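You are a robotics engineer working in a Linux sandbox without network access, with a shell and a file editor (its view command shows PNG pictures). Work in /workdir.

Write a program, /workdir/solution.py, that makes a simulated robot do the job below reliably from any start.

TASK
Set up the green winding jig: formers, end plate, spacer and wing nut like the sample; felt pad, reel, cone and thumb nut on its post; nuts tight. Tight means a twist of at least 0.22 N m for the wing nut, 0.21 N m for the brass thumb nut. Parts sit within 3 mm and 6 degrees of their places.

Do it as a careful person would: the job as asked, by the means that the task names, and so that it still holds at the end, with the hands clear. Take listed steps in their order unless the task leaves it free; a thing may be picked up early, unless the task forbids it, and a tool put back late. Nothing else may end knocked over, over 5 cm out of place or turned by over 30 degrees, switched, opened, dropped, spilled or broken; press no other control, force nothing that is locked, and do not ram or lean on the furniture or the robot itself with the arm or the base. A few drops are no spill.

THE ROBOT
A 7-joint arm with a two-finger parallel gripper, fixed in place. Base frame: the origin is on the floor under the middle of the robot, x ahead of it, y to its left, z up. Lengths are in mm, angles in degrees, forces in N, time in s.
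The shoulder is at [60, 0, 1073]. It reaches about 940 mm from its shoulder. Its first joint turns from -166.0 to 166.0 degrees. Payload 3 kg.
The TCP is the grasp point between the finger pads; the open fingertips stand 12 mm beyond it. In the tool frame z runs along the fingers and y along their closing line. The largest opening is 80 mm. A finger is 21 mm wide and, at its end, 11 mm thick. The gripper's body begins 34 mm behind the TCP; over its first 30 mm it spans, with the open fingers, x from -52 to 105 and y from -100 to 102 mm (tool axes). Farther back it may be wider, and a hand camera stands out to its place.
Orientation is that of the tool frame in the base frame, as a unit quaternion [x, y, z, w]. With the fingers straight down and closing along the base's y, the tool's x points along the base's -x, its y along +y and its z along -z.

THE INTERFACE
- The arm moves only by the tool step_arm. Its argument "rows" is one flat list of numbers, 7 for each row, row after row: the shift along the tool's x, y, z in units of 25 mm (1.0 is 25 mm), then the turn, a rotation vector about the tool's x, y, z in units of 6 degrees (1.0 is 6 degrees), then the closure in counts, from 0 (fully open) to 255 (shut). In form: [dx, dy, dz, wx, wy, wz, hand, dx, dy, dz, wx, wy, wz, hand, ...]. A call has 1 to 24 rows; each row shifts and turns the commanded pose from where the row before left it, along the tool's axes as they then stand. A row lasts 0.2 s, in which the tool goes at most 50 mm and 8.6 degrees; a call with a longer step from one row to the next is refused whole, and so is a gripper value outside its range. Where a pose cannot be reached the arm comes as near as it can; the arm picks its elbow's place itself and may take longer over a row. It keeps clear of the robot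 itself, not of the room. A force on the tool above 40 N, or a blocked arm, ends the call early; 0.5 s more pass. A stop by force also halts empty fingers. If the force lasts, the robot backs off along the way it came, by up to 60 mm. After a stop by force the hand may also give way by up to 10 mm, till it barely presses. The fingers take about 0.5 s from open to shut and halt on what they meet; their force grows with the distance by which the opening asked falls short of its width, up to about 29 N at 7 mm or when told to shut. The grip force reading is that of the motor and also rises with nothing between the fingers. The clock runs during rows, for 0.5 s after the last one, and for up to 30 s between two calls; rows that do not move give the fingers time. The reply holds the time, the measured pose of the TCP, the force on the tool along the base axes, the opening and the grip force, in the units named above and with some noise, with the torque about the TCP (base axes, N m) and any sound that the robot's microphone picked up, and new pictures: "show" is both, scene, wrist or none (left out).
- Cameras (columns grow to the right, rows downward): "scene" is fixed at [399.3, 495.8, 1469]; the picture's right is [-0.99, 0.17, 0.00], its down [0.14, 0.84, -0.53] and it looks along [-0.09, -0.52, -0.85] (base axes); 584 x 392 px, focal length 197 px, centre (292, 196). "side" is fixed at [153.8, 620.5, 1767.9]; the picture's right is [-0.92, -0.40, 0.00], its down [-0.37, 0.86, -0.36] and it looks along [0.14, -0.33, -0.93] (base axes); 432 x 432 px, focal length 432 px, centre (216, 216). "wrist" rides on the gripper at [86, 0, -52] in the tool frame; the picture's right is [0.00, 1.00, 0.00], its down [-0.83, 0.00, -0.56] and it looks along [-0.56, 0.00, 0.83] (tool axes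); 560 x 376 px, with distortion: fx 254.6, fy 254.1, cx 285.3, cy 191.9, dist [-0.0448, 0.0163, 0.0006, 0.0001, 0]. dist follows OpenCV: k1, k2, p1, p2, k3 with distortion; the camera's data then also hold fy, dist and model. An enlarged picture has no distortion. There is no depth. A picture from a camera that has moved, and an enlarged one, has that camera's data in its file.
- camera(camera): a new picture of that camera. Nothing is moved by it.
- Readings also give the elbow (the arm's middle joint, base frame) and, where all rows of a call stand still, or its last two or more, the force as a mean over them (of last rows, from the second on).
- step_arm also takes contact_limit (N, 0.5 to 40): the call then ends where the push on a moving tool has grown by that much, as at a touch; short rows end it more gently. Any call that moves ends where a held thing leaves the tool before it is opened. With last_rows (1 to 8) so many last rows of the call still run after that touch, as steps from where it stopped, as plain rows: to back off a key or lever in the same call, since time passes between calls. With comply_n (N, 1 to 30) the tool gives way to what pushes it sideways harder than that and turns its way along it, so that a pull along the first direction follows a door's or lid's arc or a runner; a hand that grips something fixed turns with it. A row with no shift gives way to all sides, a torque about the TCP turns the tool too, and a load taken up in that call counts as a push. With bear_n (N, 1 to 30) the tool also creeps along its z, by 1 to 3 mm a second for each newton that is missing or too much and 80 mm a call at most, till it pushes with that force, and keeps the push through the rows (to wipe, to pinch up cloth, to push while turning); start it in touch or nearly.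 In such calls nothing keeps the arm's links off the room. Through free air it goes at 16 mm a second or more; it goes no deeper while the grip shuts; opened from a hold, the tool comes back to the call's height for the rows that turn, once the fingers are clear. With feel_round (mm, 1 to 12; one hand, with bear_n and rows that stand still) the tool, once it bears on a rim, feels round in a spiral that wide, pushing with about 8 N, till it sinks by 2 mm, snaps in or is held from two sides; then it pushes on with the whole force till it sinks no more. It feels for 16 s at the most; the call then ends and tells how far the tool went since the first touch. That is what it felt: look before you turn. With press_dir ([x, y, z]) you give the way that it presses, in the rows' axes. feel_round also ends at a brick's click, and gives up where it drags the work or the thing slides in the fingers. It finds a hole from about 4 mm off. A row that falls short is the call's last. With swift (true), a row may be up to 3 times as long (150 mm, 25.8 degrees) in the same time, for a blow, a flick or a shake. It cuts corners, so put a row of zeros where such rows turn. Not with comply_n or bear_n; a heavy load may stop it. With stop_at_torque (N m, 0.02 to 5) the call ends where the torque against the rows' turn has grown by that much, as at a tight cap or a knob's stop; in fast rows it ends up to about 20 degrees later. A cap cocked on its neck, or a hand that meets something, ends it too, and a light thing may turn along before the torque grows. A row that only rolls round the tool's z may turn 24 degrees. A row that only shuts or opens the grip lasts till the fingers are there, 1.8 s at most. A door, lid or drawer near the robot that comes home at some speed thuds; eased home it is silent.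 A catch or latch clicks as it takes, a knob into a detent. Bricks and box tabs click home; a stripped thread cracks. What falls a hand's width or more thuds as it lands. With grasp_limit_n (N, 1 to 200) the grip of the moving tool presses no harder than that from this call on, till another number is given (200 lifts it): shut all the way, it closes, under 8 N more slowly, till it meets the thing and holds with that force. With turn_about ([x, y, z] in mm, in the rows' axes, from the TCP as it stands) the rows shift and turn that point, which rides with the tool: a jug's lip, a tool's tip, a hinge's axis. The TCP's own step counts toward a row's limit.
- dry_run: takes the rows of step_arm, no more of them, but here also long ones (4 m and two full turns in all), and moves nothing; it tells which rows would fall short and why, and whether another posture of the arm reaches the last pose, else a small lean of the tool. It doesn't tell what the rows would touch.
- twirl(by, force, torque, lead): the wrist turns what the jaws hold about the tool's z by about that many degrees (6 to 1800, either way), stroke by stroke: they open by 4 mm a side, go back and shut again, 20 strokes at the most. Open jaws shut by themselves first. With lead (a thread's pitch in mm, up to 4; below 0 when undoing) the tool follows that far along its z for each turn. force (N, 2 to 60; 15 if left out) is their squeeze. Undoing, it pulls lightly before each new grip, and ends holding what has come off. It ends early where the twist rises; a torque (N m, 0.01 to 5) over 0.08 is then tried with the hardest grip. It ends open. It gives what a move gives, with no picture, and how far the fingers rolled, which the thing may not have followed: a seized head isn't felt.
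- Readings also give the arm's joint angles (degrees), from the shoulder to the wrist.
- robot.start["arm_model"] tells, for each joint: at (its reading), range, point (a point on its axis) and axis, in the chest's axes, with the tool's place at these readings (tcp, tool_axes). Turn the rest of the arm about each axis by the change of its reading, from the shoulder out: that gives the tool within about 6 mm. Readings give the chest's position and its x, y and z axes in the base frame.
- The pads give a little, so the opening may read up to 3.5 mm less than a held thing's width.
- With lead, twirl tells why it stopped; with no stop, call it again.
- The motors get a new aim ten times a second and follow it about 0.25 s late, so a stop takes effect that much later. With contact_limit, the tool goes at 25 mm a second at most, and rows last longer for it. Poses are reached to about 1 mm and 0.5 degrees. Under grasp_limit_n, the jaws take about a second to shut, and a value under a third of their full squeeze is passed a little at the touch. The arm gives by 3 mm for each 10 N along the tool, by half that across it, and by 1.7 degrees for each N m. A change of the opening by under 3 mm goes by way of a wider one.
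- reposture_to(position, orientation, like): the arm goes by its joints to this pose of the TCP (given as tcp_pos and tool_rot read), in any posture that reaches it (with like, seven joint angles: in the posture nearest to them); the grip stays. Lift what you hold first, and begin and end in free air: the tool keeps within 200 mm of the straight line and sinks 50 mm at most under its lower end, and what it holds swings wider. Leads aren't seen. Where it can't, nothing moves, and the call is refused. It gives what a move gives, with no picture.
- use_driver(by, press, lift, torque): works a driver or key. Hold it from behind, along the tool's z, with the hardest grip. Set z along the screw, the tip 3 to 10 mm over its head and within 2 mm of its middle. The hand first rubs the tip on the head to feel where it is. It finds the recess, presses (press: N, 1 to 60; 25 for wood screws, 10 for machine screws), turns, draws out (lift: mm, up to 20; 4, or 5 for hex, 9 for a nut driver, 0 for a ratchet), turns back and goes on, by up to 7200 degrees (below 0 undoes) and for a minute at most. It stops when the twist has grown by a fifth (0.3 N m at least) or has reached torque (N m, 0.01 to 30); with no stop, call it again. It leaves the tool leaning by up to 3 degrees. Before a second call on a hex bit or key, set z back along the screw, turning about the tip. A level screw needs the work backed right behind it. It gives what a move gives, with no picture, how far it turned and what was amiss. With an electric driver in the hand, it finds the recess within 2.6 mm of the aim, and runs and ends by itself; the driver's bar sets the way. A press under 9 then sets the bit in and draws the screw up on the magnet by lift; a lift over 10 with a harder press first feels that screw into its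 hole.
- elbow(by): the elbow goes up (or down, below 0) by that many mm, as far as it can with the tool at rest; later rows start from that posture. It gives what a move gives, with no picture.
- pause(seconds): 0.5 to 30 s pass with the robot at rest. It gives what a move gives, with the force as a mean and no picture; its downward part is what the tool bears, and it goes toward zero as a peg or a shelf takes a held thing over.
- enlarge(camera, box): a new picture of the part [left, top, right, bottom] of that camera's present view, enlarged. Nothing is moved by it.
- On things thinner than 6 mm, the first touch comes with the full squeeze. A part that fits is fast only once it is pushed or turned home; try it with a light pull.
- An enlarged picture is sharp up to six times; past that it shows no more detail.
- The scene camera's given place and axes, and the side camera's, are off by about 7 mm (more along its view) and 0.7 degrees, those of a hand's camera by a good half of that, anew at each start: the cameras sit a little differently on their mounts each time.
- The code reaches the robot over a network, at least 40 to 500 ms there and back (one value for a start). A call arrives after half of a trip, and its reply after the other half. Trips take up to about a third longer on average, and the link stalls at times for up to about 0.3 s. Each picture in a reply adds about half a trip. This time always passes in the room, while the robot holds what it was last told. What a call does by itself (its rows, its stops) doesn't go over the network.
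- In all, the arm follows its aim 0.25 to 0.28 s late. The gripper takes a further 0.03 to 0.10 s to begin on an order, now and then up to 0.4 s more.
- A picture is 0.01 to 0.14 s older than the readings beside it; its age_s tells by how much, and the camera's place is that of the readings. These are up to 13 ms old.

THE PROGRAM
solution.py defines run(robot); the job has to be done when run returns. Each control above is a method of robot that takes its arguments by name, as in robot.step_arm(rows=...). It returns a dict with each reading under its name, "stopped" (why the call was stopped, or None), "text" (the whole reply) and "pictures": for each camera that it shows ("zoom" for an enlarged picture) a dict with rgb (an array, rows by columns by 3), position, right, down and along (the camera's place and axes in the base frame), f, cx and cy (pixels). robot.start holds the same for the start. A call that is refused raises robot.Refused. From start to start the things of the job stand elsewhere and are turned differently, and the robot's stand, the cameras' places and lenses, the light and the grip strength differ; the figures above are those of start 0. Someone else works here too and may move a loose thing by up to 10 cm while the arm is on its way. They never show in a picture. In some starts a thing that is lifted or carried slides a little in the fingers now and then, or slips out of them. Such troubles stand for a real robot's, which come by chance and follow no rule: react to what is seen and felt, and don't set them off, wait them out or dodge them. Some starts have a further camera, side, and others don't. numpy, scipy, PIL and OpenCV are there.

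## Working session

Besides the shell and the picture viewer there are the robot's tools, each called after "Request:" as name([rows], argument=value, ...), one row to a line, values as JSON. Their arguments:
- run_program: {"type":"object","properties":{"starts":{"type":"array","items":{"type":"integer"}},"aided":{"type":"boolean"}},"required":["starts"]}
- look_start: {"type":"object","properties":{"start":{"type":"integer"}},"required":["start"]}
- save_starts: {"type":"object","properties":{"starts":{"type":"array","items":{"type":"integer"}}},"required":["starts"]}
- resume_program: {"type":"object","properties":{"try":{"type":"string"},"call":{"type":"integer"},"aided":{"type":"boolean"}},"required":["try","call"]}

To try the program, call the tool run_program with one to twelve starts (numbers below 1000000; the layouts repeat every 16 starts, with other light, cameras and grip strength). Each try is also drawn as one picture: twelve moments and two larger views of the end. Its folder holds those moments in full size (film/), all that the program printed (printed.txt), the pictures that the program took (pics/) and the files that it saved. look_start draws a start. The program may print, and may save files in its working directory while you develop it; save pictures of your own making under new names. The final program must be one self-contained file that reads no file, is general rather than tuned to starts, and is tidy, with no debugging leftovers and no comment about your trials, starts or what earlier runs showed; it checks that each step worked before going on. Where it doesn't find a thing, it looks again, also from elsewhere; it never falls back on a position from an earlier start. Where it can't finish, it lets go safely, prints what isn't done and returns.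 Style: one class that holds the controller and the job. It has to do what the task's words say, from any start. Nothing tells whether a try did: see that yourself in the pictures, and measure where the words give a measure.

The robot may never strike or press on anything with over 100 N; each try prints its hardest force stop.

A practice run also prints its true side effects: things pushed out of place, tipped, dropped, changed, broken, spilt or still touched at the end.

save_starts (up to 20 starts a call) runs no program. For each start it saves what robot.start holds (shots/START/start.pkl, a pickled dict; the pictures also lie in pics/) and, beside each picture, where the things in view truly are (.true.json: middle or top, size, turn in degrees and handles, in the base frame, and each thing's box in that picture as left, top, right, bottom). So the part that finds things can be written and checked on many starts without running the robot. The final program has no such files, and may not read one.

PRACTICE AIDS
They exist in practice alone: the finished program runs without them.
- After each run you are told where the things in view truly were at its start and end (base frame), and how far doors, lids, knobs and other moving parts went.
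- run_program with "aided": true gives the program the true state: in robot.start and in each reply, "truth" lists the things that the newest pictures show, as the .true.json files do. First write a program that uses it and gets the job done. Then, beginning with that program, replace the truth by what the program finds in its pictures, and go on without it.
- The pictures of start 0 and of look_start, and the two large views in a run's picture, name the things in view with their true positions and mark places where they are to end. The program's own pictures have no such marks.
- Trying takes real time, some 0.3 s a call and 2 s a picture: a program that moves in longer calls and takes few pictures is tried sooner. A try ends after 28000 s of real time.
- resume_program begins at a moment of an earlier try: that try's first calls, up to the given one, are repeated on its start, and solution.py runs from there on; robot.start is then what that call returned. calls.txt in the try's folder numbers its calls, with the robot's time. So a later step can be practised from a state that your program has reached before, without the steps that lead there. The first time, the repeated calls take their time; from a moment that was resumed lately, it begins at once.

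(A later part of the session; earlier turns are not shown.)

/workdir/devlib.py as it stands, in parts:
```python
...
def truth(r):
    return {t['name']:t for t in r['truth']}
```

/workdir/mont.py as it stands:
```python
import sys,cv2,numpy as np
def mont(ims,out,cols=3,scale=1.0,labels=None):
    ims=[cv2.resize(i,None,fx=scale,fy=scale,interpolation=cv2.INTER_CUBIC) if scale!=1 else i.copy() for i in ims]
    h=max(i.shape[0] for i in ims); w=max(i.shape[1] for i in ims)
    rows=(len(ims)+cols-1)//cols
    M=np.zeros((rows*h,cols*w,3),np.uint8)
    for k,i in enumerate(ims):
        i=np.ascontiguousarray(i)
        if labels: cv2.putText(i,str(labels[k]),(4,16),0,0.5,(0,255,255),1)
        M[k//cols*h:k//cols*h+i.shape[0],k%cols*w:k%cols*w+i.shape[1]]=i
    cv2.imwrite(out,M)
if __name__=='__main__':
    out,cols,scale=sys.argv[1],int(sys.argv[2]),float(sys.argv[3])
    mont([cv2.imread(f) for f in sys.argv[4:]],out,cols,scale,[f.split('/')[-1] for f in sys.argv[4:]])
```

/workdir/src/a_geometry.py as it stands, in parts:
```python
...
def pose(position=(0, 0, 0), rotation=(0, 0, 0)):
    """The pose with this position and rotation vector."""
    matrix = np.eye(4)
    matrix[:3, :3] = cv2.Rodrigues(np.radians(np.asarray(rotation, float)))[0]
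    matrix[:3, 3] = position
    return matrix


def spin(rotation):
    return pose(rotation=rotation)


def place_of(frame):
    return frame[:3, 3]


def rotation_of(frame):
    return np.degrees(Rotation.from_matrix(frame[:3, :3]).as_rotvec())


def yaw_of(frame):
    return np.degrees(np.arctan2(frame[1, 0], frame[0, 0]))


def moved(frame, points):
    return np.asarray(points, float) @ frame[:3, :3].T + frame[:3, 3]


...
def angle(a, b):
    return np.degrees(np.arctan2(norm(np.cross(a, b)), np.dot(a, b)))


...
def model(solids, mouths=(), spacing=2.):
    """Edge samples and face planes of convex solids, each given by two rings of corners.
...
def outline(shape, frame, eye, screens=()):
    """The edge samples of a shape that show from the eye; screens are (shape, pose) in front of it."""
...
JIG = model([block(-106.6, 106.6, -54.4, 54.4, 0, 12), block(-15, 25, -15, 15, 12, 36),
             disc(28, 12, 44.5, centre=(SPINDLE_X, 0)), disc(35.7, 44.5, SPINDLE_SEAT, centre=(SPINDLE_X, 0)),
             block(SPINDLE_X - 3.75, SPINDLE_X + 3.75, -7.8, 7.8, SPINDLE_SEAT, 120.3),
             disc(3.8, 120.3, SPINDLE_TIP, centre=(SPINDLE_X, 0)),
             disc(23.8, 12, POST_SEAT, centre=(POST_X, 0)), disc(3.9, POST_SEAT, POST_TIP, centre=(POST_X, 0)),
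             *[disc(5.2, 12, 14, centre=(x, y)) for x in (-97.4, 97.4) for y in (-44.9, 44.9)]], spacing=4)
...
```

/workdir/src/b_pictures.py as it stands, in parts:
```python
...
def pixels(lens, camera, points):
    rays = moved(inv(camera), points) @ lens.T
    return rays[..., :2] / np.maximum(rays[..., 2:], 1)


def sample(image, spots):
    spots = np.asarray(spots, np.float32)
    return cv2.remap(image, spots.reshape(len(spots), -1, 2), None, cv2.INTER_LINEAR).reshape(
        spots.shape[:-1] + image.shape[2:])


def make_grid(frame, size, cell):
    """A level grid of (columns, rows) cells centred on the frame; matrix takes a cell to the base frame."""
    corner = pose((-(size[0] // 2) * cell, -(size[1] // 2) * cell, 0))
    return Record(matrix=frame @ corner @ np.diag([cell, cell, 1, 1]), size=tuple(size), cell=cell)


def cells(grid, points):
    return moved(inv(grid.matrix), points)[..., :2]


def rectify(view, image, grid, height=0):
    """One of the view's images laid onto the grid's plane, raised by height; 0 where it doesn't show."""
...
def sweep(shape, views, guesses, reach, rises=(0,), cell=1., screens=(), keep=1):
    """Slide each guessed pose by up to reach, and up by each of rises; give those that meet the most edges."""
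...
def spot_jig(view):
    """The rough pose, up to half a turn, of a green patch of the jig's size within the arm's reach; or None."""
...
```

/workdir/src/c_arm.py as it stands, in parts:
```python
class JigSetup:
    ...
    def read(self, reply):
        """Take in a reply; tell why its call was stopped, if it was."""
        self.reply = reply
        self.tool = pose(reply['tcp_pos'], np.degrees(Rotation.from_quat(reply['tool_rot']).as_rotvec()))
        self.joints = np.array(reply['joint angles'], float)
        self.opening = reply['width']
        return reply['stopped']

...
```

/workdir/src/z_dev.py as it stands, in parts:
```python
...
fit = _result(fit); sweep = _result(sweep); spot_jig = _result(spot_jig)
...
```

View /workdir/runs/023_start12/film.png

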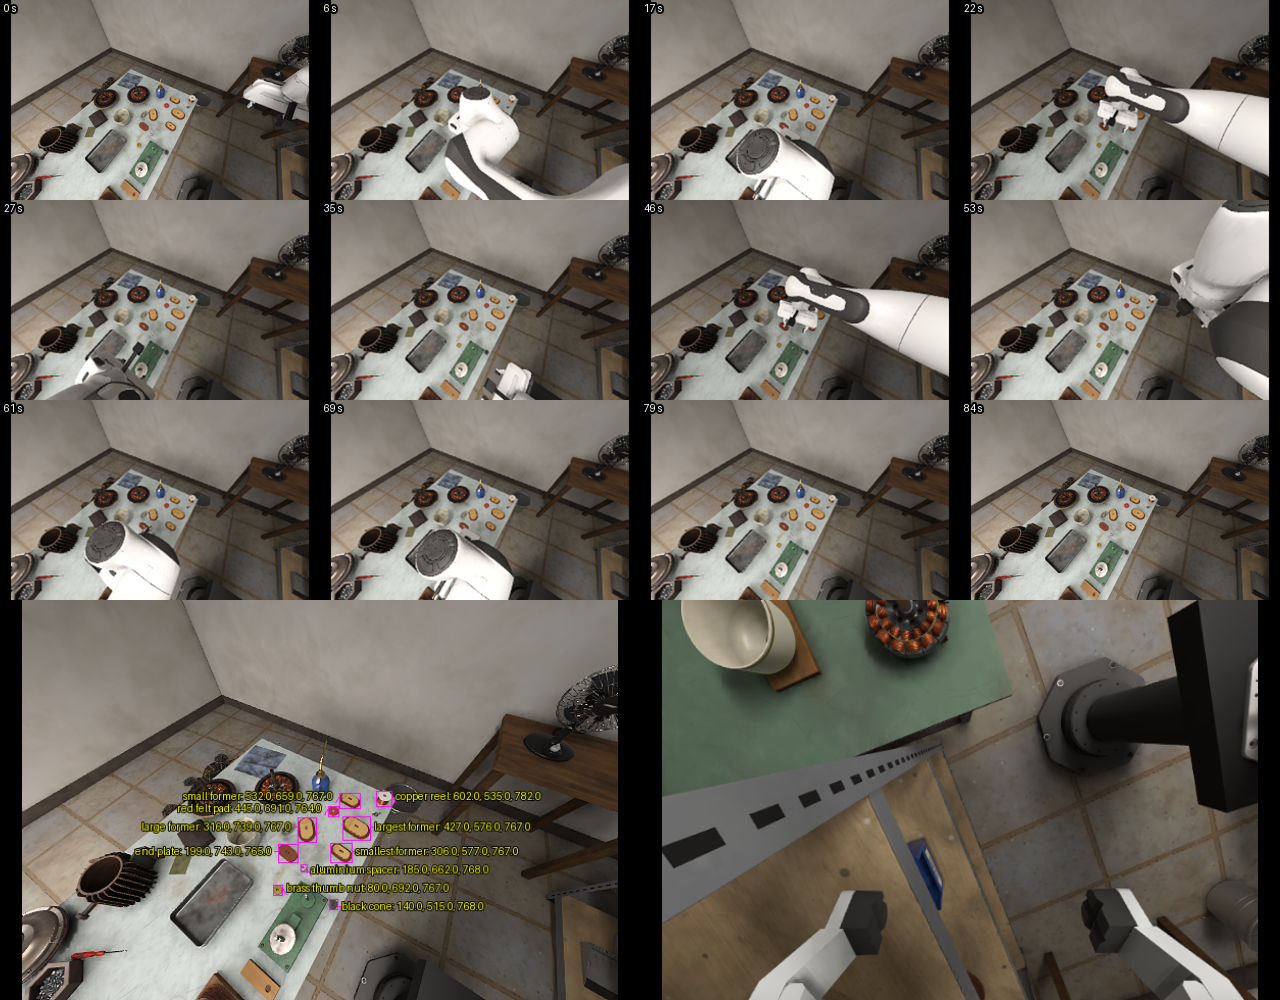

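```bash
cd /workdir && cat > off.py <<'E'
import os; os.environ['OMP_NUM_THREADS']='1'
import pickle, glob, sys, time
for _f in sorted(glob.glob('/workdir/src/[ab]*.py')): exec(open(_f).read())
from mont import mont
def fat(o):
    if isinstance(o, dict) and 'VIEW' in o:
        rgb=o['rgb'].astype(np.float32)
        return Record(rgb=rgb, tone=cv2.GaussianBlur(16*np.sqrt(rgb+8),(0,0),.7), lens=o['lens'], frame=o['frame'], clear=o['clear'].astype(np.float32))
    if isinstance(o, dict): return {k: fat(v) for k,v in o.items()}
    if isinstance(o, list): return [fat(v) for v in o]
    return o
def load(p): return fat(pickle.load(open(p,'rb')))
def rundir(s): return '/workdir/runs/%s_start%d'%('022' if s<8 else '023', s)
def draw(view, items, scale=1, mount=np.eye(4), screens=()):
    im=np.ascontiguousarray(np.clip(view.rgb,0,255).astype(np.uint8)[:,:,::-1])
    if scale!=1: im=cv2.resize(im,None,fx=scale,fy=scale,interpolation=cv2.INTER_CUBIC)
    cam=view.frame@mount
    for shape,frame,*c in items:
        p,_=outline(shape,frame,place_of(cam),screens)
        for u in (pixels(view.lens,cam,moved(frame,p))+.5)*scale-.5:
            if np.abs(u).max()<5000: cv2.circle(im,tuple(int(round(k*16)) for k in u),8,c[0] if c else (0,0,255),-1,cv2.LINE_AA,4)
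    return im
def fm(o): return '<%.1f %.1f %.1f y%.2f t%.2f>'%(*o[:3,3],yaw_of(o),angle(o[:3,2],Z))
np.set_printoptions(precision=2,suppress=True,linewidth=160)
E
cat > tmp/t1.py <<'E'
exec(open('/workdir/off.py').read())
vs=[load(rundir(12)+'/v%03d.pkl'%i)['view'] for i in range(1,8)]
jig=pose((33.9,581.7,756.6),-179.6*Z)
mont([draw(v,[(JIG,jig)]) for v in vs],'tmp/m.png',3,1)
E
python3 tmp/t1.py
```

```text
(no output)
```

View /workdir/tmp/m.png

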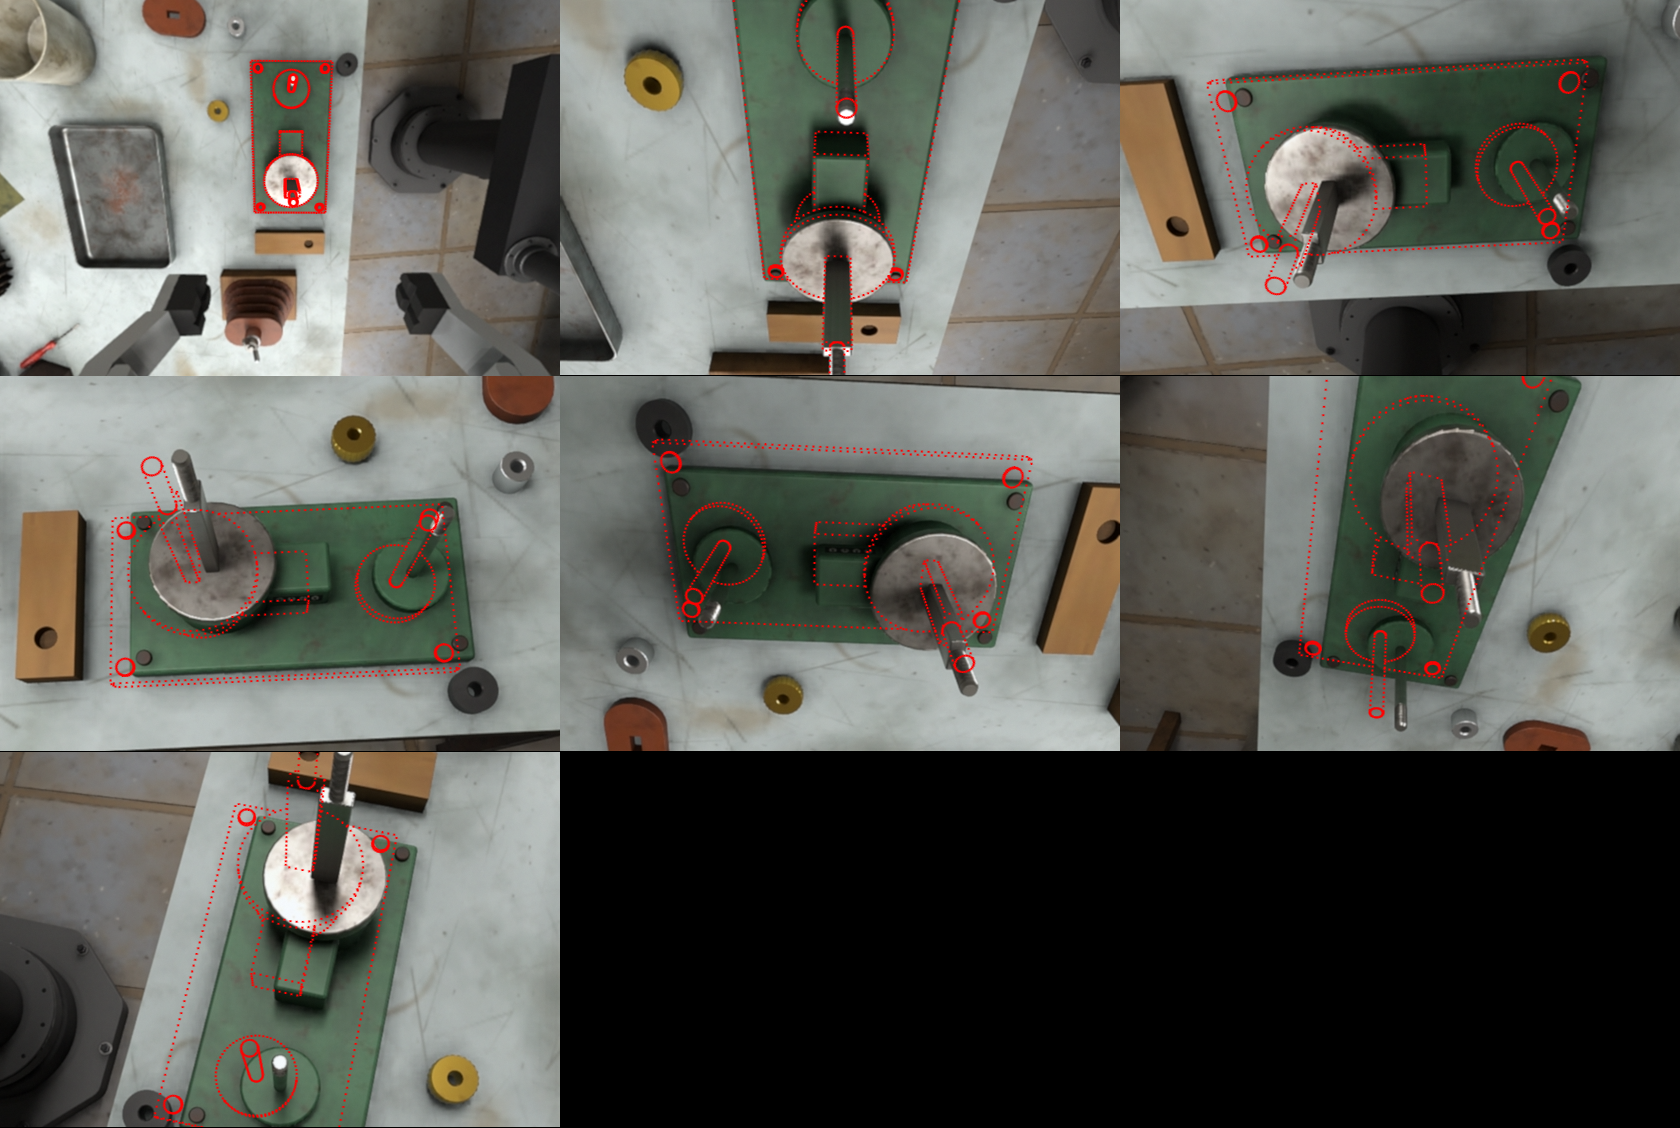

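```bash
cd /workdir && cat > tmp/t1.py <<'E'
exec(open('/workdir/off.py').read())
from scipy.optimize import least_squares
def hand_eye(jig, views):
    sightings=[]
    for view in views:
        own=fit(JIG, sweep(JIG,[view],[jig],24,cell=2)[0],[view],(20,20,20,3,3,3),(5,3,2,1))
        spots=pixels(view.lens,view.frame,moved(own.frame,JIG.points[::10]))
        shown=sample(view.clear,spots)>.99
        print('   ',fm(own.frame),round(own.support,2),shown.mean().round(2))
        if own.support>.45 and shown.mean()>.4: sightings.append((view,JIG.points[::10][shown],spots[shown]))
    def unpack(v): return jig@pose(v[:3],v[3]*Z), pose(v[4:7],v[7:])
    def misses(v):
        f,m=unpack(v)
        return np.concatenate([(pixels(w.lens,w.frame@m,moved(f,p))-s).ravel()*300/w.lens[0,0] for w,p,s in sightings]+[v[4:]/[4,4,8,.6,.6,.6]])
    r=least_squares(misses,np.zeros(10),loss='soft_l1')
    return (*unpack(r.x),[s[0] for s in sightings])
for s in map(int,sys.argv[1:]):
    t=time.time()
    vs=[]
    for f in sorted(glob.glob(rundir(s)+'/v0*.pkl')):
        d=load(f)
        if np.allclose(d['mount'],np.eye(4)) and len(vs)<7: vs.append(d['view'])
    jig=spot_jig(vs[0])
    guesses = [jig @ spin((half + turn) * Z) for half in (0, 180) for turn in range(-6, 7, 2)]
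    found = fit(JIG, sweep(JIG, vs[:1], guesses, 30, cell=2)[0], vs[:1], (30, 30, 30, 3, 3, 30), (5, 3, 2))
    jig=pose(place_of(found.frame), yaw_of(found.frame) * Z)
    if s!=12:
        S=load(rundir(s)+'/survey.pkl')
        for v in S['views']:
            v.frame=v.frame@inv(S['mount'])
            if norm((place_of(v.frame)-place_of(jig))[:2])<300: vs.append(v)
        print('old',fm(S['jig']),place_of(S['mount']),rotation_of(S['mount']))
    j,m,vs=hand_eye(jig,vs)
    print(s,fm(j),place_of(m),rotation_of(m))
    for v in vs: v.frame=v.frame@m
    r=fit(JIG,j,vs,(30,30,10,.01,.01,10),(2,1.5,1,1),mount_freedom=(4,4,8,.6,.6,.6))
    m=m@r.mount
    print(s,fm(r.frame),place_of(m),rotation_of(m),round(r.support,2),round(time.time()-t,1))
    pickle.dump((r.frame,m),open('tmp/cal%d.pkl'%s,'wb'))
E
python3 tmp/t1.py 12 0 1; python3 -c "
import pickle;print(pickle.load(open('runs/022_start0/survey.pkl','rb'))['truth'])" | cut -c1-2500
```

```text
    <33.9 581.7 756.7 y-179.62 t0.35> 0.82 1.0
    <31.9 582.1 758.1 y-179.60 t0.38> 0.74 0.88
    <44.6 583.5 756.7 y-179.51 t0.31> 0.72 1.0
    <44.8 587.9 753.6 y-179.66 t0.37> 0.74 1.0
    <29.6 594.6 756.6 y-179.55 t0.27> 0.73 1.0
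    <41.4 597.6 757.9 y-179.58 t0.40> 0.73 0.95
    <37.2 597.0 754.3 y-179.65 t0.29> 0.74 0.93
12 <37.4 589.3 760.4 y-179.95 t0.00> [-7.32 -3.4  -6.09] [-0.15 -0.11  0.39]
12 <37.4 589.4 760.4 y-179.99 t0.02> [-7.28 -2.88 -6.36] [-0.07 -0.12  0.43] 0.72 3.4
old <196.6 566.8 759.9 y134.95 t0.01> [-0.5  -0.93 -2.01] [-0.04  0.1   0.02]
    <195.4 567.4 759.6 y134.91 t0.19> 0.83 1.0
    <194.8 567.4 758.9 y134.89 t0.24> 0.79 0.94
    <195.8 565.3 758.9 y134.89 t0.20> 0.76 0.99
    <196.3 566.6 758.2 y134.97 t0.28> 0.81 1.0
    <197.0 567.8 759.7 y134.84 t0.35> 0.79 0.97
    <198.2 566.7 759.6 y134.97 t0.41> 0.76 0.95
    <196.9 567.0 756.9 y135.02 t0.46> 0.75 0.97
    <194.7 566.7 757.3 y134.84 t0.80> 0.84 0.25
    <195.1 567.1 757.9 y134.99 t0.21> 0.78 0.7
    <195.2 567.5 757.8 y135.03 t0.25> 0.8 1.0
    <195.0 568.3 754.1 y135.03 t1.40> 0.91 0.21
    <195.6 567.2 758.4 y134.85 t0.39> 0.82 1.0
    <194.3 568.0 756.5 y134.98 t0.02> 0.72 1.0
    <194.0 567.1 756.0 y134.76 t0.54> 0.78 0.66
    <196.4 567.7 759.4 y134.98 t0.55> 0.83 0.85
    <195.4 569.6 756.7 y135.03 t0.59> 0.88 0.36
0 <196.5 567.0 760.0 y135.04 t0.00> [-0.71 -0.98 -1.78] [-0.02  0.16 -0.04]
0 <196.6 566.9 759.9 y135.05 t0.01> [-0.66 -0.91 -1.89] [-0.03  0.15 -0.05] 0.77 5.6
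old <408.9 356.1 759.7 y134.88 t0.02> [-3.8  -2.74  7.32] [ 0.09 -0.06  0.04]
    <405.1 354.1 768.1 y134.91 t0.27> 0.82 1.0
    <408.5 350.8 767.2 y134.94 t0.34> 0.72 0.86
    <412.6 353.9 767.2 y135.05 t0.11> 0.66 1.0
    <405.1 358.1 767.2 y134.93 t0.14> 0.67 1.0
    <408.9 360.9 767.0 y134.96 t0.14> 0.7 0.9
    <415.7 356.4 767.3 y134.92 t0.49> 0.7 0.93
    <402.9 361.8 774.7 y133.83 t5.83> 0.7 0.04
    <404.9 354.6 767.2 y134.98 t0.51> 0.66 0.46
    <405.3 353.8 767.6 y134.87 t0.65> 0.8 0.56
    <405.7 353.6 764.7 y135.10 t0.90> 0.75 0.42
    <405.4 353.8 767.8 y135.02 t0.65> 0.7 0.84
    <406.3 354.6 769.7 y134.87 t0.28> 0.72 1.0
    <405.7 355.0 767.8 y134.99 t0.34> 0.67 0.87
    <407.1 355.4 771.6 y135.01 t0.88> 0.78 0.6
    <404.4 357.9 767.3 y135.06 t0.35> 0.76 0.75
1 <409.0 356.1 759.9 y135.05 t0.00> [-4.29 -1.43  7.34] [ 0.32  0.07 -0.08]
1 <408.9 356.1 759.8 y135.01 t0.02> [-4.16 -1.82  7.32] [ 0.25  0.04 -0.06] 0.69 4.9
{'largest former': {'name': 'largest former', 'centre': [484.0, 265.0, 767.0], 'size': [76.0, 116.0, 15.0], 'yaw': -32.0, 'tilt': 0, 'foot_top_z': [760.0, 775.0]}, 'large former': {'name': 'large former', 'centre': [326.0, 416.0, 767.0], 'size': [68.0, 106.0, 15.0], 'yaw': 106.0, 'tilt': 0, 'foot_top_z': [760.0, 775.0]}, 'small former': {'name': 'small former', 'centre': [557.0, 146.0, 767.0], 'size': [60.0, 96.0, 15.0], 'yaw': -103.0, 'tilt': 0, 'foot_top_z': [760.0, 775.0]}, 'smallest former': {'name': 'smallest former', 'centre': [395.0, 324.0, 767.0], 'size': [52.0, 86.0, 15.0], 'yaw': -39.0, 'tilt': 0, 'foot_top_z': [760.0, 775.0]}, 'end plate': {'name': 'end plate', 'centre': [372.0, 531.0, 765.0], 'size': [46.0, 80.0, 10.0], 'yaw': -139.0, 'tilt': 0, 'foot_top_z': [760.0, 770.0]}, 'aluminium spacer': {'name': 'aluminium spacer', 'centre':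 [472.0, 511.0, 768.0], 'size': [22.0, 22.0, 16.0], 'yaw': -56.0, 'tilt': 0, 'foot_top_z': [760.0, 776.0]}, 'red felt pad': {'name': 'red felt pad', 'centre': [550.0, 366.0, 764.0], 'size': [44.0, 44.0, 8.0], 'yaw': -57.0, 'tilt': 0, 'foot_top_z': [760.0, 768.0]}, 'copper reel': {'name': 'copper reel', 'centre': [602.0, 320.0, 782.0], 'size': [54.0, 54.0, 44.0], 'yaw': -45.0, 'tilt': 0, 'foot_top_z': [760.0, 804.0]}, 'black cone': {'name': 'black cone', 'centre': [243.0, 615.0, 770.0], 'size': [28.0, 28.0, 16.0], 'yaw': -157.0, 'tilt': 37, 'foot_top_z': [753.0, 786.0]}, 'wing nut': {'name': 'wing nut', 'centre': [447.0, 445.0, 768.0], 'size': [37.0, 17.0, 17.0], 'yaw': 58.0, 'tilt': 0, 'foot_top_z': [760.0, 777.0]}, 'brass thumb nut': {'name': 'brass thumb nut', 'centre': [230.0, 446.0, 773.0], 'size': [30.0, 30.0, 14.0], 'yaw': 8.0, 'tilt': 50, 'foot_top_z': [753.0, 793.0]}, 'cone holder': {'name': 'cone holder', 'centre': [85.0, 679.0, 768.0], 'size': [110.0, 36.0, 16.0], 'yaw': 45.0, 'tilt': 0, 'foot_top_z': [760.0, 776.0]}, 'sample former set': {'name': 'sample former set', 'centre': [53.0, 781.0, 823.0], 'size': [84.0, 124.0, 127.0], 'yaw': -45.0, 'tilt': 0, 'foot_top_z': [760.0, 887.0]}, 'parts tray': {'name': 'parts tray', 'centre': [318.0, 813.0, 772.0], 'size': [220.0, 150.0, 25.0], 'yaw': 135.0, 'tilt': 0, 'foot_top_z': [760.0, 785.0]}, 'plastic tub': {'name': 'plastic tub', 'centre': [502.0, 700.0, 803.0], 'size': [108.0, 105.0, 87.0], 'yaw': 135.0, 'tilt': 0, 'foot_top_z': [760.0, 847.0]}, 'rewound fan stator': {'name': 'rewound fan stator', 'centre': [707.0, 566.0, 837.0], 'size': [135.0, 135.0, 145.0],
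```

```bash
cd /workdir && sed -i "s/^        print('   ',fm(own.frame).*$//" tmp/t1.py && cat >> tmp/t1.py <<'E'
    if s!=12:
        PIN=model([JIG.solids[4],JIG.solids[5]],spacing=1.5)
        for v in S['pins']:
            v.frame=v.frame@inv(S['mount'])@m
            q=fit(PIN,r.frame,[v],(5,5,.01,.01,.01,.01),(2,1,.6))
            print('      pin off',moved(inv(r.frame),place_of(q.frame))[:2],round(q.support,2),end='')
        print()
E
(python3 tmp/t1.py 0 1 2 3 4 5 6 7 > tmp/o1.txt &  python3 tmp/t1.py 8 9 10 11 13 14 15 > tmp/o2.txt; wait); cat tmp/o1.txt tmp/o2.txt
```

```text
old <196.6 566.8 759.9 y134.95 t0.01> [-0.5  -0.93 -2.01] [-0.04  0.1   0.02]
0 <196.5 567.0 760.0 y135.04 t0.00> [-0.71 -0.98 -1.78] [-0.02  0.16 -0.04]
0 <196.6 566.9 759.9 y135.05 t0.01> [-0.66 -0.91 -1.89] [-0.03  0.15 -0.05] 0.77 3.7
      pin off [-0.16 -0.44] 0.75      pin off [ 0.33 -0.03] 0.79      pin off [-0.   0.5] 0.78
old <408.9 356.1 759.7 y134.88 t0.02> [-3.8  -2.74  7.32] [ 0.09 -0.06  0.04]
1 <409.0 356.1 759.9 y135.05 t0.00> [-4.29 -1.43  7.34] [ 0.32  0.07 -0.08]
1 <408.9 356.1 759.8 y135.01 t0.02> [-4.16 -1.82  7.32] [ 0.25  0.04 -0.06] 0.69 3.7
      pin off [-0.1   0.14] 0.72      pin off [ 0.24 -0.09] 0.68      pin off [-0.17 -0.76] 0.71
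old <691.1 62.6 760.2 y90.12 t0.01> [-2.33  1.16 10.22] [ 0.22  0.83 -0.04]
2 <691.2 62.6 760.1 y90.03 t0.00> [-2.08  1.2  10.58] [0.26 0.77 0.03]
2 <691.1 62.6 760.2 y90.06 t0.01> [-2.26  1.28 10.33] [0.26 0.8  0.02] 0.74 3.3
      pin off [-0.27 -0.38] 0.72      pin off [0.08 0.2 ] 0.75      pin off [-0.05  0.  ] 0.73
old <444.3 461.0 760.0 y135.24 t0.01> [ 0.96 -1.98  4.27] [0.01 0.5  0.24]
3 <444.4 461.0 760.1 y135.07 t0.00> [ 1.36 -1.87  4.56] [0.02 0.4  0.42]
3 <444.3 461.0 760.2 y135.09 t0.01> [ 1.06 -1.2   4.41] [0.14 0.45 0.39] 0.76 3.6
      pin off [-0.36 -0.21] 0.73      pin off [ 0.48 -0.11] 0.77      pin off [0.2 0.3] 0.72
old <55.7 567.4 760.3 y135.51 t0.02> [2.42 0.81 1.17] [-0.07  0.41 -0.69]
4 <55.5 567.5 760.0 y135.05 t0.00> [2.78 1.23 1.72] [ 0.06  0.26 -0.25]
4 <55.5 567.4 760.3 y135.07 t0.03> [2.73 1.09 1.15] [-0.01  0.25 -0.26] 0.74 3.4
      pin off [-0.38  0.03] 0.74      pin off [ 0.2  -0.25] 0.76      pin off [-0.04  0.48] 0.77
old <302.5 391.5 759.4 y134.70 t0.00> [ 0.89 -0.75  2.91] [-0.08 -0.3   0.39]
5 <302.5 391.5 759.7 y135.06 t0.00> [ 0.02 -0.36  2.92] [-0.02 -0.06  0.09]
5 <302.5 391.6 759.3 y135.03 t0.01> [ 0.35 -0.67  3.07] [-0.05 -0.12  0.12] 0.75 3.8
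      pin off [ 0.18 -0.02] 0.74      pin off [0.71 0.26] 0.79      pin off [0.27 0.68] 0.78
old <301.2 461.5 759.8 y134.74 t0.02> [ 2.01  0.29 -1.22] [-0.31  0.14 -0.08]
6 <301.2 461.6 760.5 y135.06 t0.00> [ 1.06  2.83 -1.21] [ 0.11  0.37 -0.31]
6 <301.2 461.5 759.9 y135.03 t0.05> [ 1.21  2.27 -0.75] [ 0.06  0.36 -0.29] 0.74 4.0
      pin off [-0.57 -0.62] 0.73      pin off [ 0.4  -0.05] 0.76      pin off [-0.27  0.89] 0.74
old <496.0 -337.2 759.6 y44.37 t0.01> [ 1.24 -3.61 -2.92] [-0.12 -0.24 -0.09]
7 <496.0 -337.3 760.1 y45.05 t0.00> [ 0.09 -2.23 -2.97] [ 0.09  0.1  -0.66]
7 <496.1 -337.3 759.6 y44.97 t0.02> [ 0.37 -2.79 -2.68] [ 0.03  0.05 -0.6 ] 0.74 3.8
      pin off [ 0.03 -0.1 ] 0.71      pin off [0.22 0.47] 0.77      pin off [-0.26  0.42] 0.75
old <373.2 462.4 759.8 y135.00 t0.00> [-2.2  -2.91  5.47] [-0.16  0.18 -0.05]
8 <373.3 462.4 760.1 y135.03 t0.00> [-2.24 -2.21  5.69] [-0.04  0.19 -0.07]
8 <373.3 462.4 760.0 y135.03 t0.01> [-2.24 -1.98  5.65] [ 0.    0.19 -0.07] 0.78 4.1
      pin off [-0.27 -0.39] 0.77      pin off [0.46 0.05] 0.78      pin off [-0.15  0.11] 0.74
old <479.1 427.1 760.0 y134.90 t0.01> [-1.18  3.85  6.41] [-0.04 -0.07 -0.04]
9 <479.0 427.2 760.2 y135.03 t0.00> [-1.39  4.56  6.37] [ 0.09 -0.   -0.12]
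9 <479.1 427.1 760.0 y135.00 t0.01> [-1.24  4.27  6.52] [ 0.04 -0.04 -0.11] 0.77 4.0
      pin off [-0.04 -0.08] 0.68      pin off [0.67 0.11] 0.75      pin off [ 0.19 -0.34] 0.74
old <373.4 531.4 759.9 y134.80 t0.03> [-1.19  4.1  -7.23] [-0.32 -0.02  0.5 ]
10 <373.5 531.3 759.9 y135.02 t0.00> [-1.41  4.02 -7.3 ] [-0.36  0.05  0.41]
10 <373.4 531.3 759.8 y134.95 t0.03> [-1.17  4.19 -7.11] [-0.3   0.01  0.38] 0.7 3.3
      pin off [-0.12  0.11] 0.7      pin off [0.56 0.09] 0.68      pin off [-0.14  0.69] 0.77
old <125.3 496.4 759.8 y134.99 t0.02> [ 3.51  3.01 -5.93] [-0.55 -0.04  0.08]
11 <125.2 496.5 759.9 y135.04 t0.00> [ 3.58  3.4  -5.67] [-0.47 -0.03  0.05]
11 <125.3 496.4 759.8 y135.02 t0.01> [ 3.42  3.51 -5.7 ] [-0.45 -0.01  0.07] 0.79 3.7
      pin off [ 0.08 -0.58] 0.79      pin off [0.64 0.01] 0.75      pin off [-0.14  0.17] 0.72
old <301.8 391.4 759.3 y134.68 t0.01> [-1.98 -4.95  1.61] [-0.24  0.17  0.38]
13 <301.8 391.4 760.1 y134.99 t0.00> [-2.35 -3.94  1.14] [-0.15  0.3   0.09]
13 <301.8 391.4 759.4 y134.96 t0.01> [-2.23 -4.4   1.59] [-0.16  0.28  0.13] 0.76 3.2
      pin off [-0.16 -0.19] 0.75      pin off [-0.28 -0.18] 0.77      pin off [-0.27  0.52] 0.77
old <530.9 -373.3 759.9 y44.53 t0.04> [0.89 2.78 5.9 ] [ 0.45 -0.55  0.02]
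14 <531.0 -373.2 759.8 y44.97 t0.00> [0.74 1.86 6.2 ] [ 0.32 -0.45 -0.34]
14 <530.9 -373.3 759.8 y44.92 t0.03> [0.85 2.25 6.05] [ 0.38 -0.47 -0.34] 0.76 3.6
      pin off [ 0.16 -0.25] 0.7      pin off [0.59 0.23] 0.75      pin off [-0.47 -0.45] 0.74
old <639.2 112.3 759.8 y90.29 t0.02> [-0.56  2.08 -1.07] [ 0.09  0.24 -0.09]
15 <639.2 112.3 759.9 y90.07 t0.00> [ 0.39  2.43 -1.2 ] [0.14 0.03 0.08]
15 <639.2 112.3 759.8 y90.08 t0.02> [-0.11  2.39 -0.98] [0.16 0.1  0.09] 0.73 4.2
      pin off [-0.39 -0.04] 0.65      pin off [-0.13 -0.26] 0.75      pin off [-0.05  0.64] 0.7
```

```bash
cd /workdir && cat >> off.py <<'E'
NAMES={'spacer':'aluminium spacer','felt pad':'red felt pad','reel':'copper reel','cone':'black cone','thumb nut':'brass thumb nut'}
def survey(s):
    S=load(rundir(s)+'/survey.pkl'); j,m=pickle.load(open('/workdir/tmp/cal%d.pkl'%s,'rb'))
    for v in S['views']+S['pins']+sum(S['close'].values(),[]): v.frame=v.frame@inv(S['mount'])@m
    S['jig']=pose(place_of(j),yaw_of(j)*Z); S['mount']=m
    return Record(**S)
def true_of(S,part): return S.truth.get(NAMES.get(part.name,part.name))
ALL=[s for s in range(16) if s!=12]
E
cat > tmp/t2.py <<'E'
exec(open('/workdir/off.py').read())
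ims=[]
for s in map(int,sys.argv[1:]):
    S=survey(s)
    grid=make_grid(S.jig@pose((-170,-110,0),180*Z)@spin(180*X),(800,400),1.4)
    grid=make_grid(S.jig@pose((-170,-110,0),180*Z),(800,400),1.4)
    acc=0;w=0
    for v in S.views:
        sh=rectify(v,v.clear,grid,10)>.99
        yy,xx=np.mgrid[:400,:800]; c=cells(grid,place_of(v.frame))
        wt=sh*np.exp(-((xx-c[0])**2+(yy-c[1])**2)*1.4**2/130**2)
        acc=acc+rectify(v,v.rgb,grid,10)*wt[...,None]; w=w+wt
    im=(acc/(w[...,None]+1e-9))[::-1,:,::-1].clip(0,255).astype(np.uint8); ims.append(im)
    print(s,len(S.views),[k for k in S.truth][11:])
mont(ims,'tmp/m.png',2,1,sys.argv[1:])
E
python3 tmp/t2.py 0 1 2 3 4 5 6 7
```

```text
0 17 ['cone holder', 'sample former set', 'parts tray', 'plastic tub', 'rewound fan stator', 'charred stator', 'slot insulating paper', 'leather wallet', 'rewound fan bottom cover', 'oil can', 'cotton rag']
1 17 ['cone holder', 'sample former set', 'parts tray', 'plastic tub', 'oil can', 'charred stator', 'grey fan top cover', 'grey fan bottom cover', 'grey fan stator', 'slot insulating paper', 'leather wallet', 'rewound fan stator', 'rewound fan bottom cover', 'thin screwdriver']
2 12 ['cone holder', 'sample former set', 'parts tray', 'plastic tub', 'oil can', 'rewound fan stator', 'charred stator', 'grey fan top cover', 'slot insulating paper', 'rewound fan bottom cover', 'leather wallet']
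3 14 ['cone holder', 'sample former set', 'parts tray', 'plastic tub', 'oil can', 'rewound fan stator', 'charred stator', 'grey fan top cover', 'grey fan stator', 'finned motor housing', 'slot insulating paper', 'rewound fan bottom cover']
4 17 ['cone holder', 'sample former set', 'parts tray', 'plastic tub', 'rewound fan stator', 'charred stator', 'slot insulating paper', 'leather wallet', 'rewound fan bottom cover', 'oil can', 'cotton rag']
5 18 ['cone holder', 'parts tray', 'sample former set', 'plastic tub', 'oil can', 'rewound fan stator', 'charred stator', 'grey fan top cover', 'grey fan bottom cover', 'slot insulating paper', 'leather wallet', 'rewound fan bottom cover', 'cotton rag']
6 18 ['cone holder', 'sample former set', 'parts tray', 'plastic tub', 'oil can', 'rewound fan stator', 'charred stator', 'grey fan top cover', 'grey fan bottom cover', 'grey fan stator', 'slot insulating paper', 'leather wallet', 'rewound fan bottom cover', 'cotton rag']
7 17 ['cone holder', 'sample former set', 'parts tray', 'plastic tub', 'oil can', 'charred stator', 'grey fan top cover', 'grey fan stator', 'slot insulating paper', 'leather wallet', 'rewound fan stator', 'rewound fan bottom cover']
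```

View /workdir/tmp/m.png

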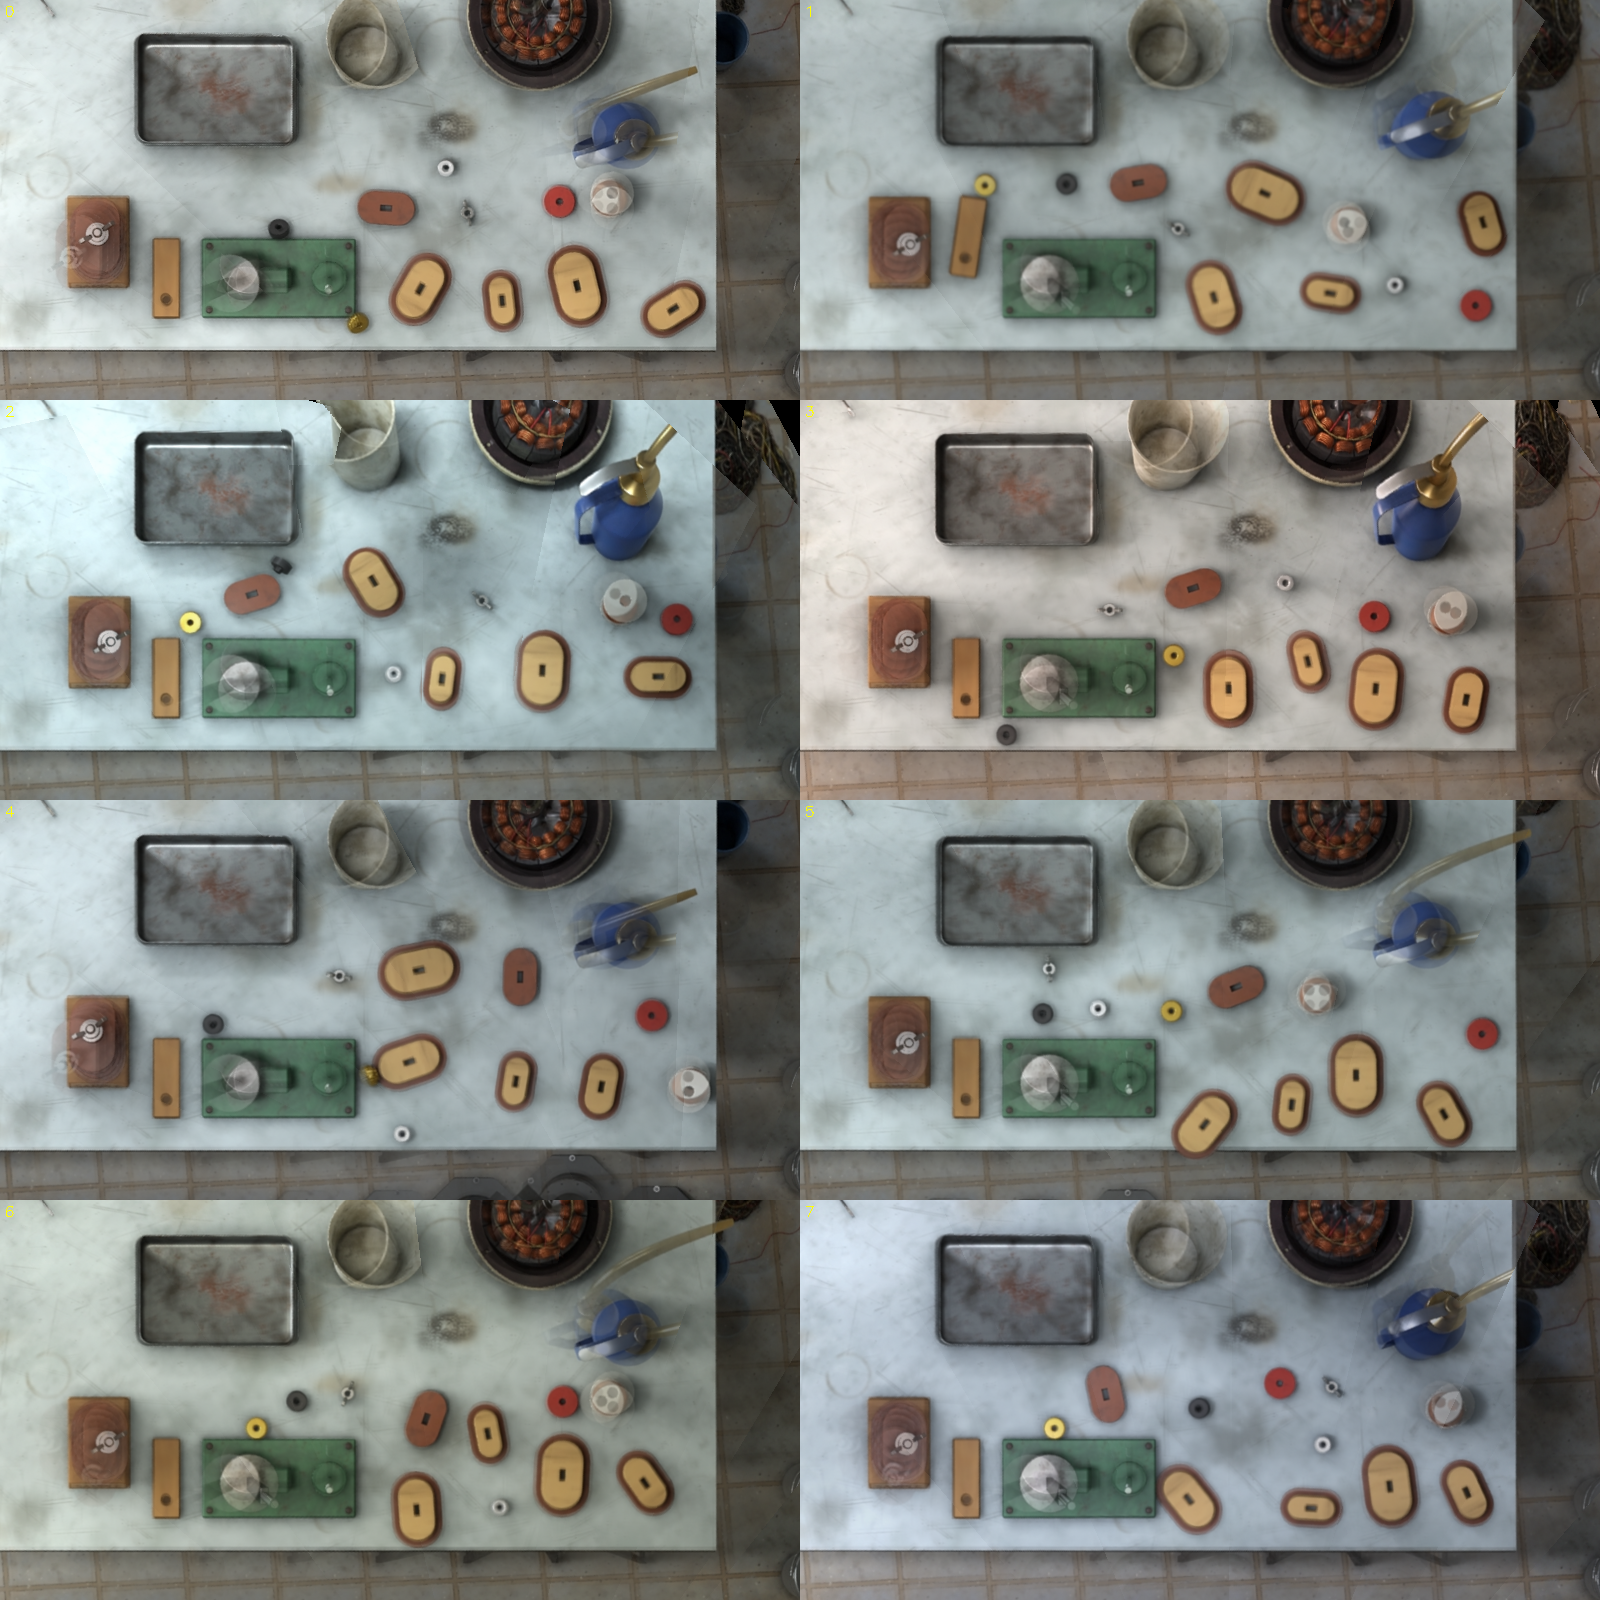

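```bash
cd /workdir && python3 tmp/t2.py 8 9 10 11 13 14 15 >/dev/null
```

```text
(no output)
```

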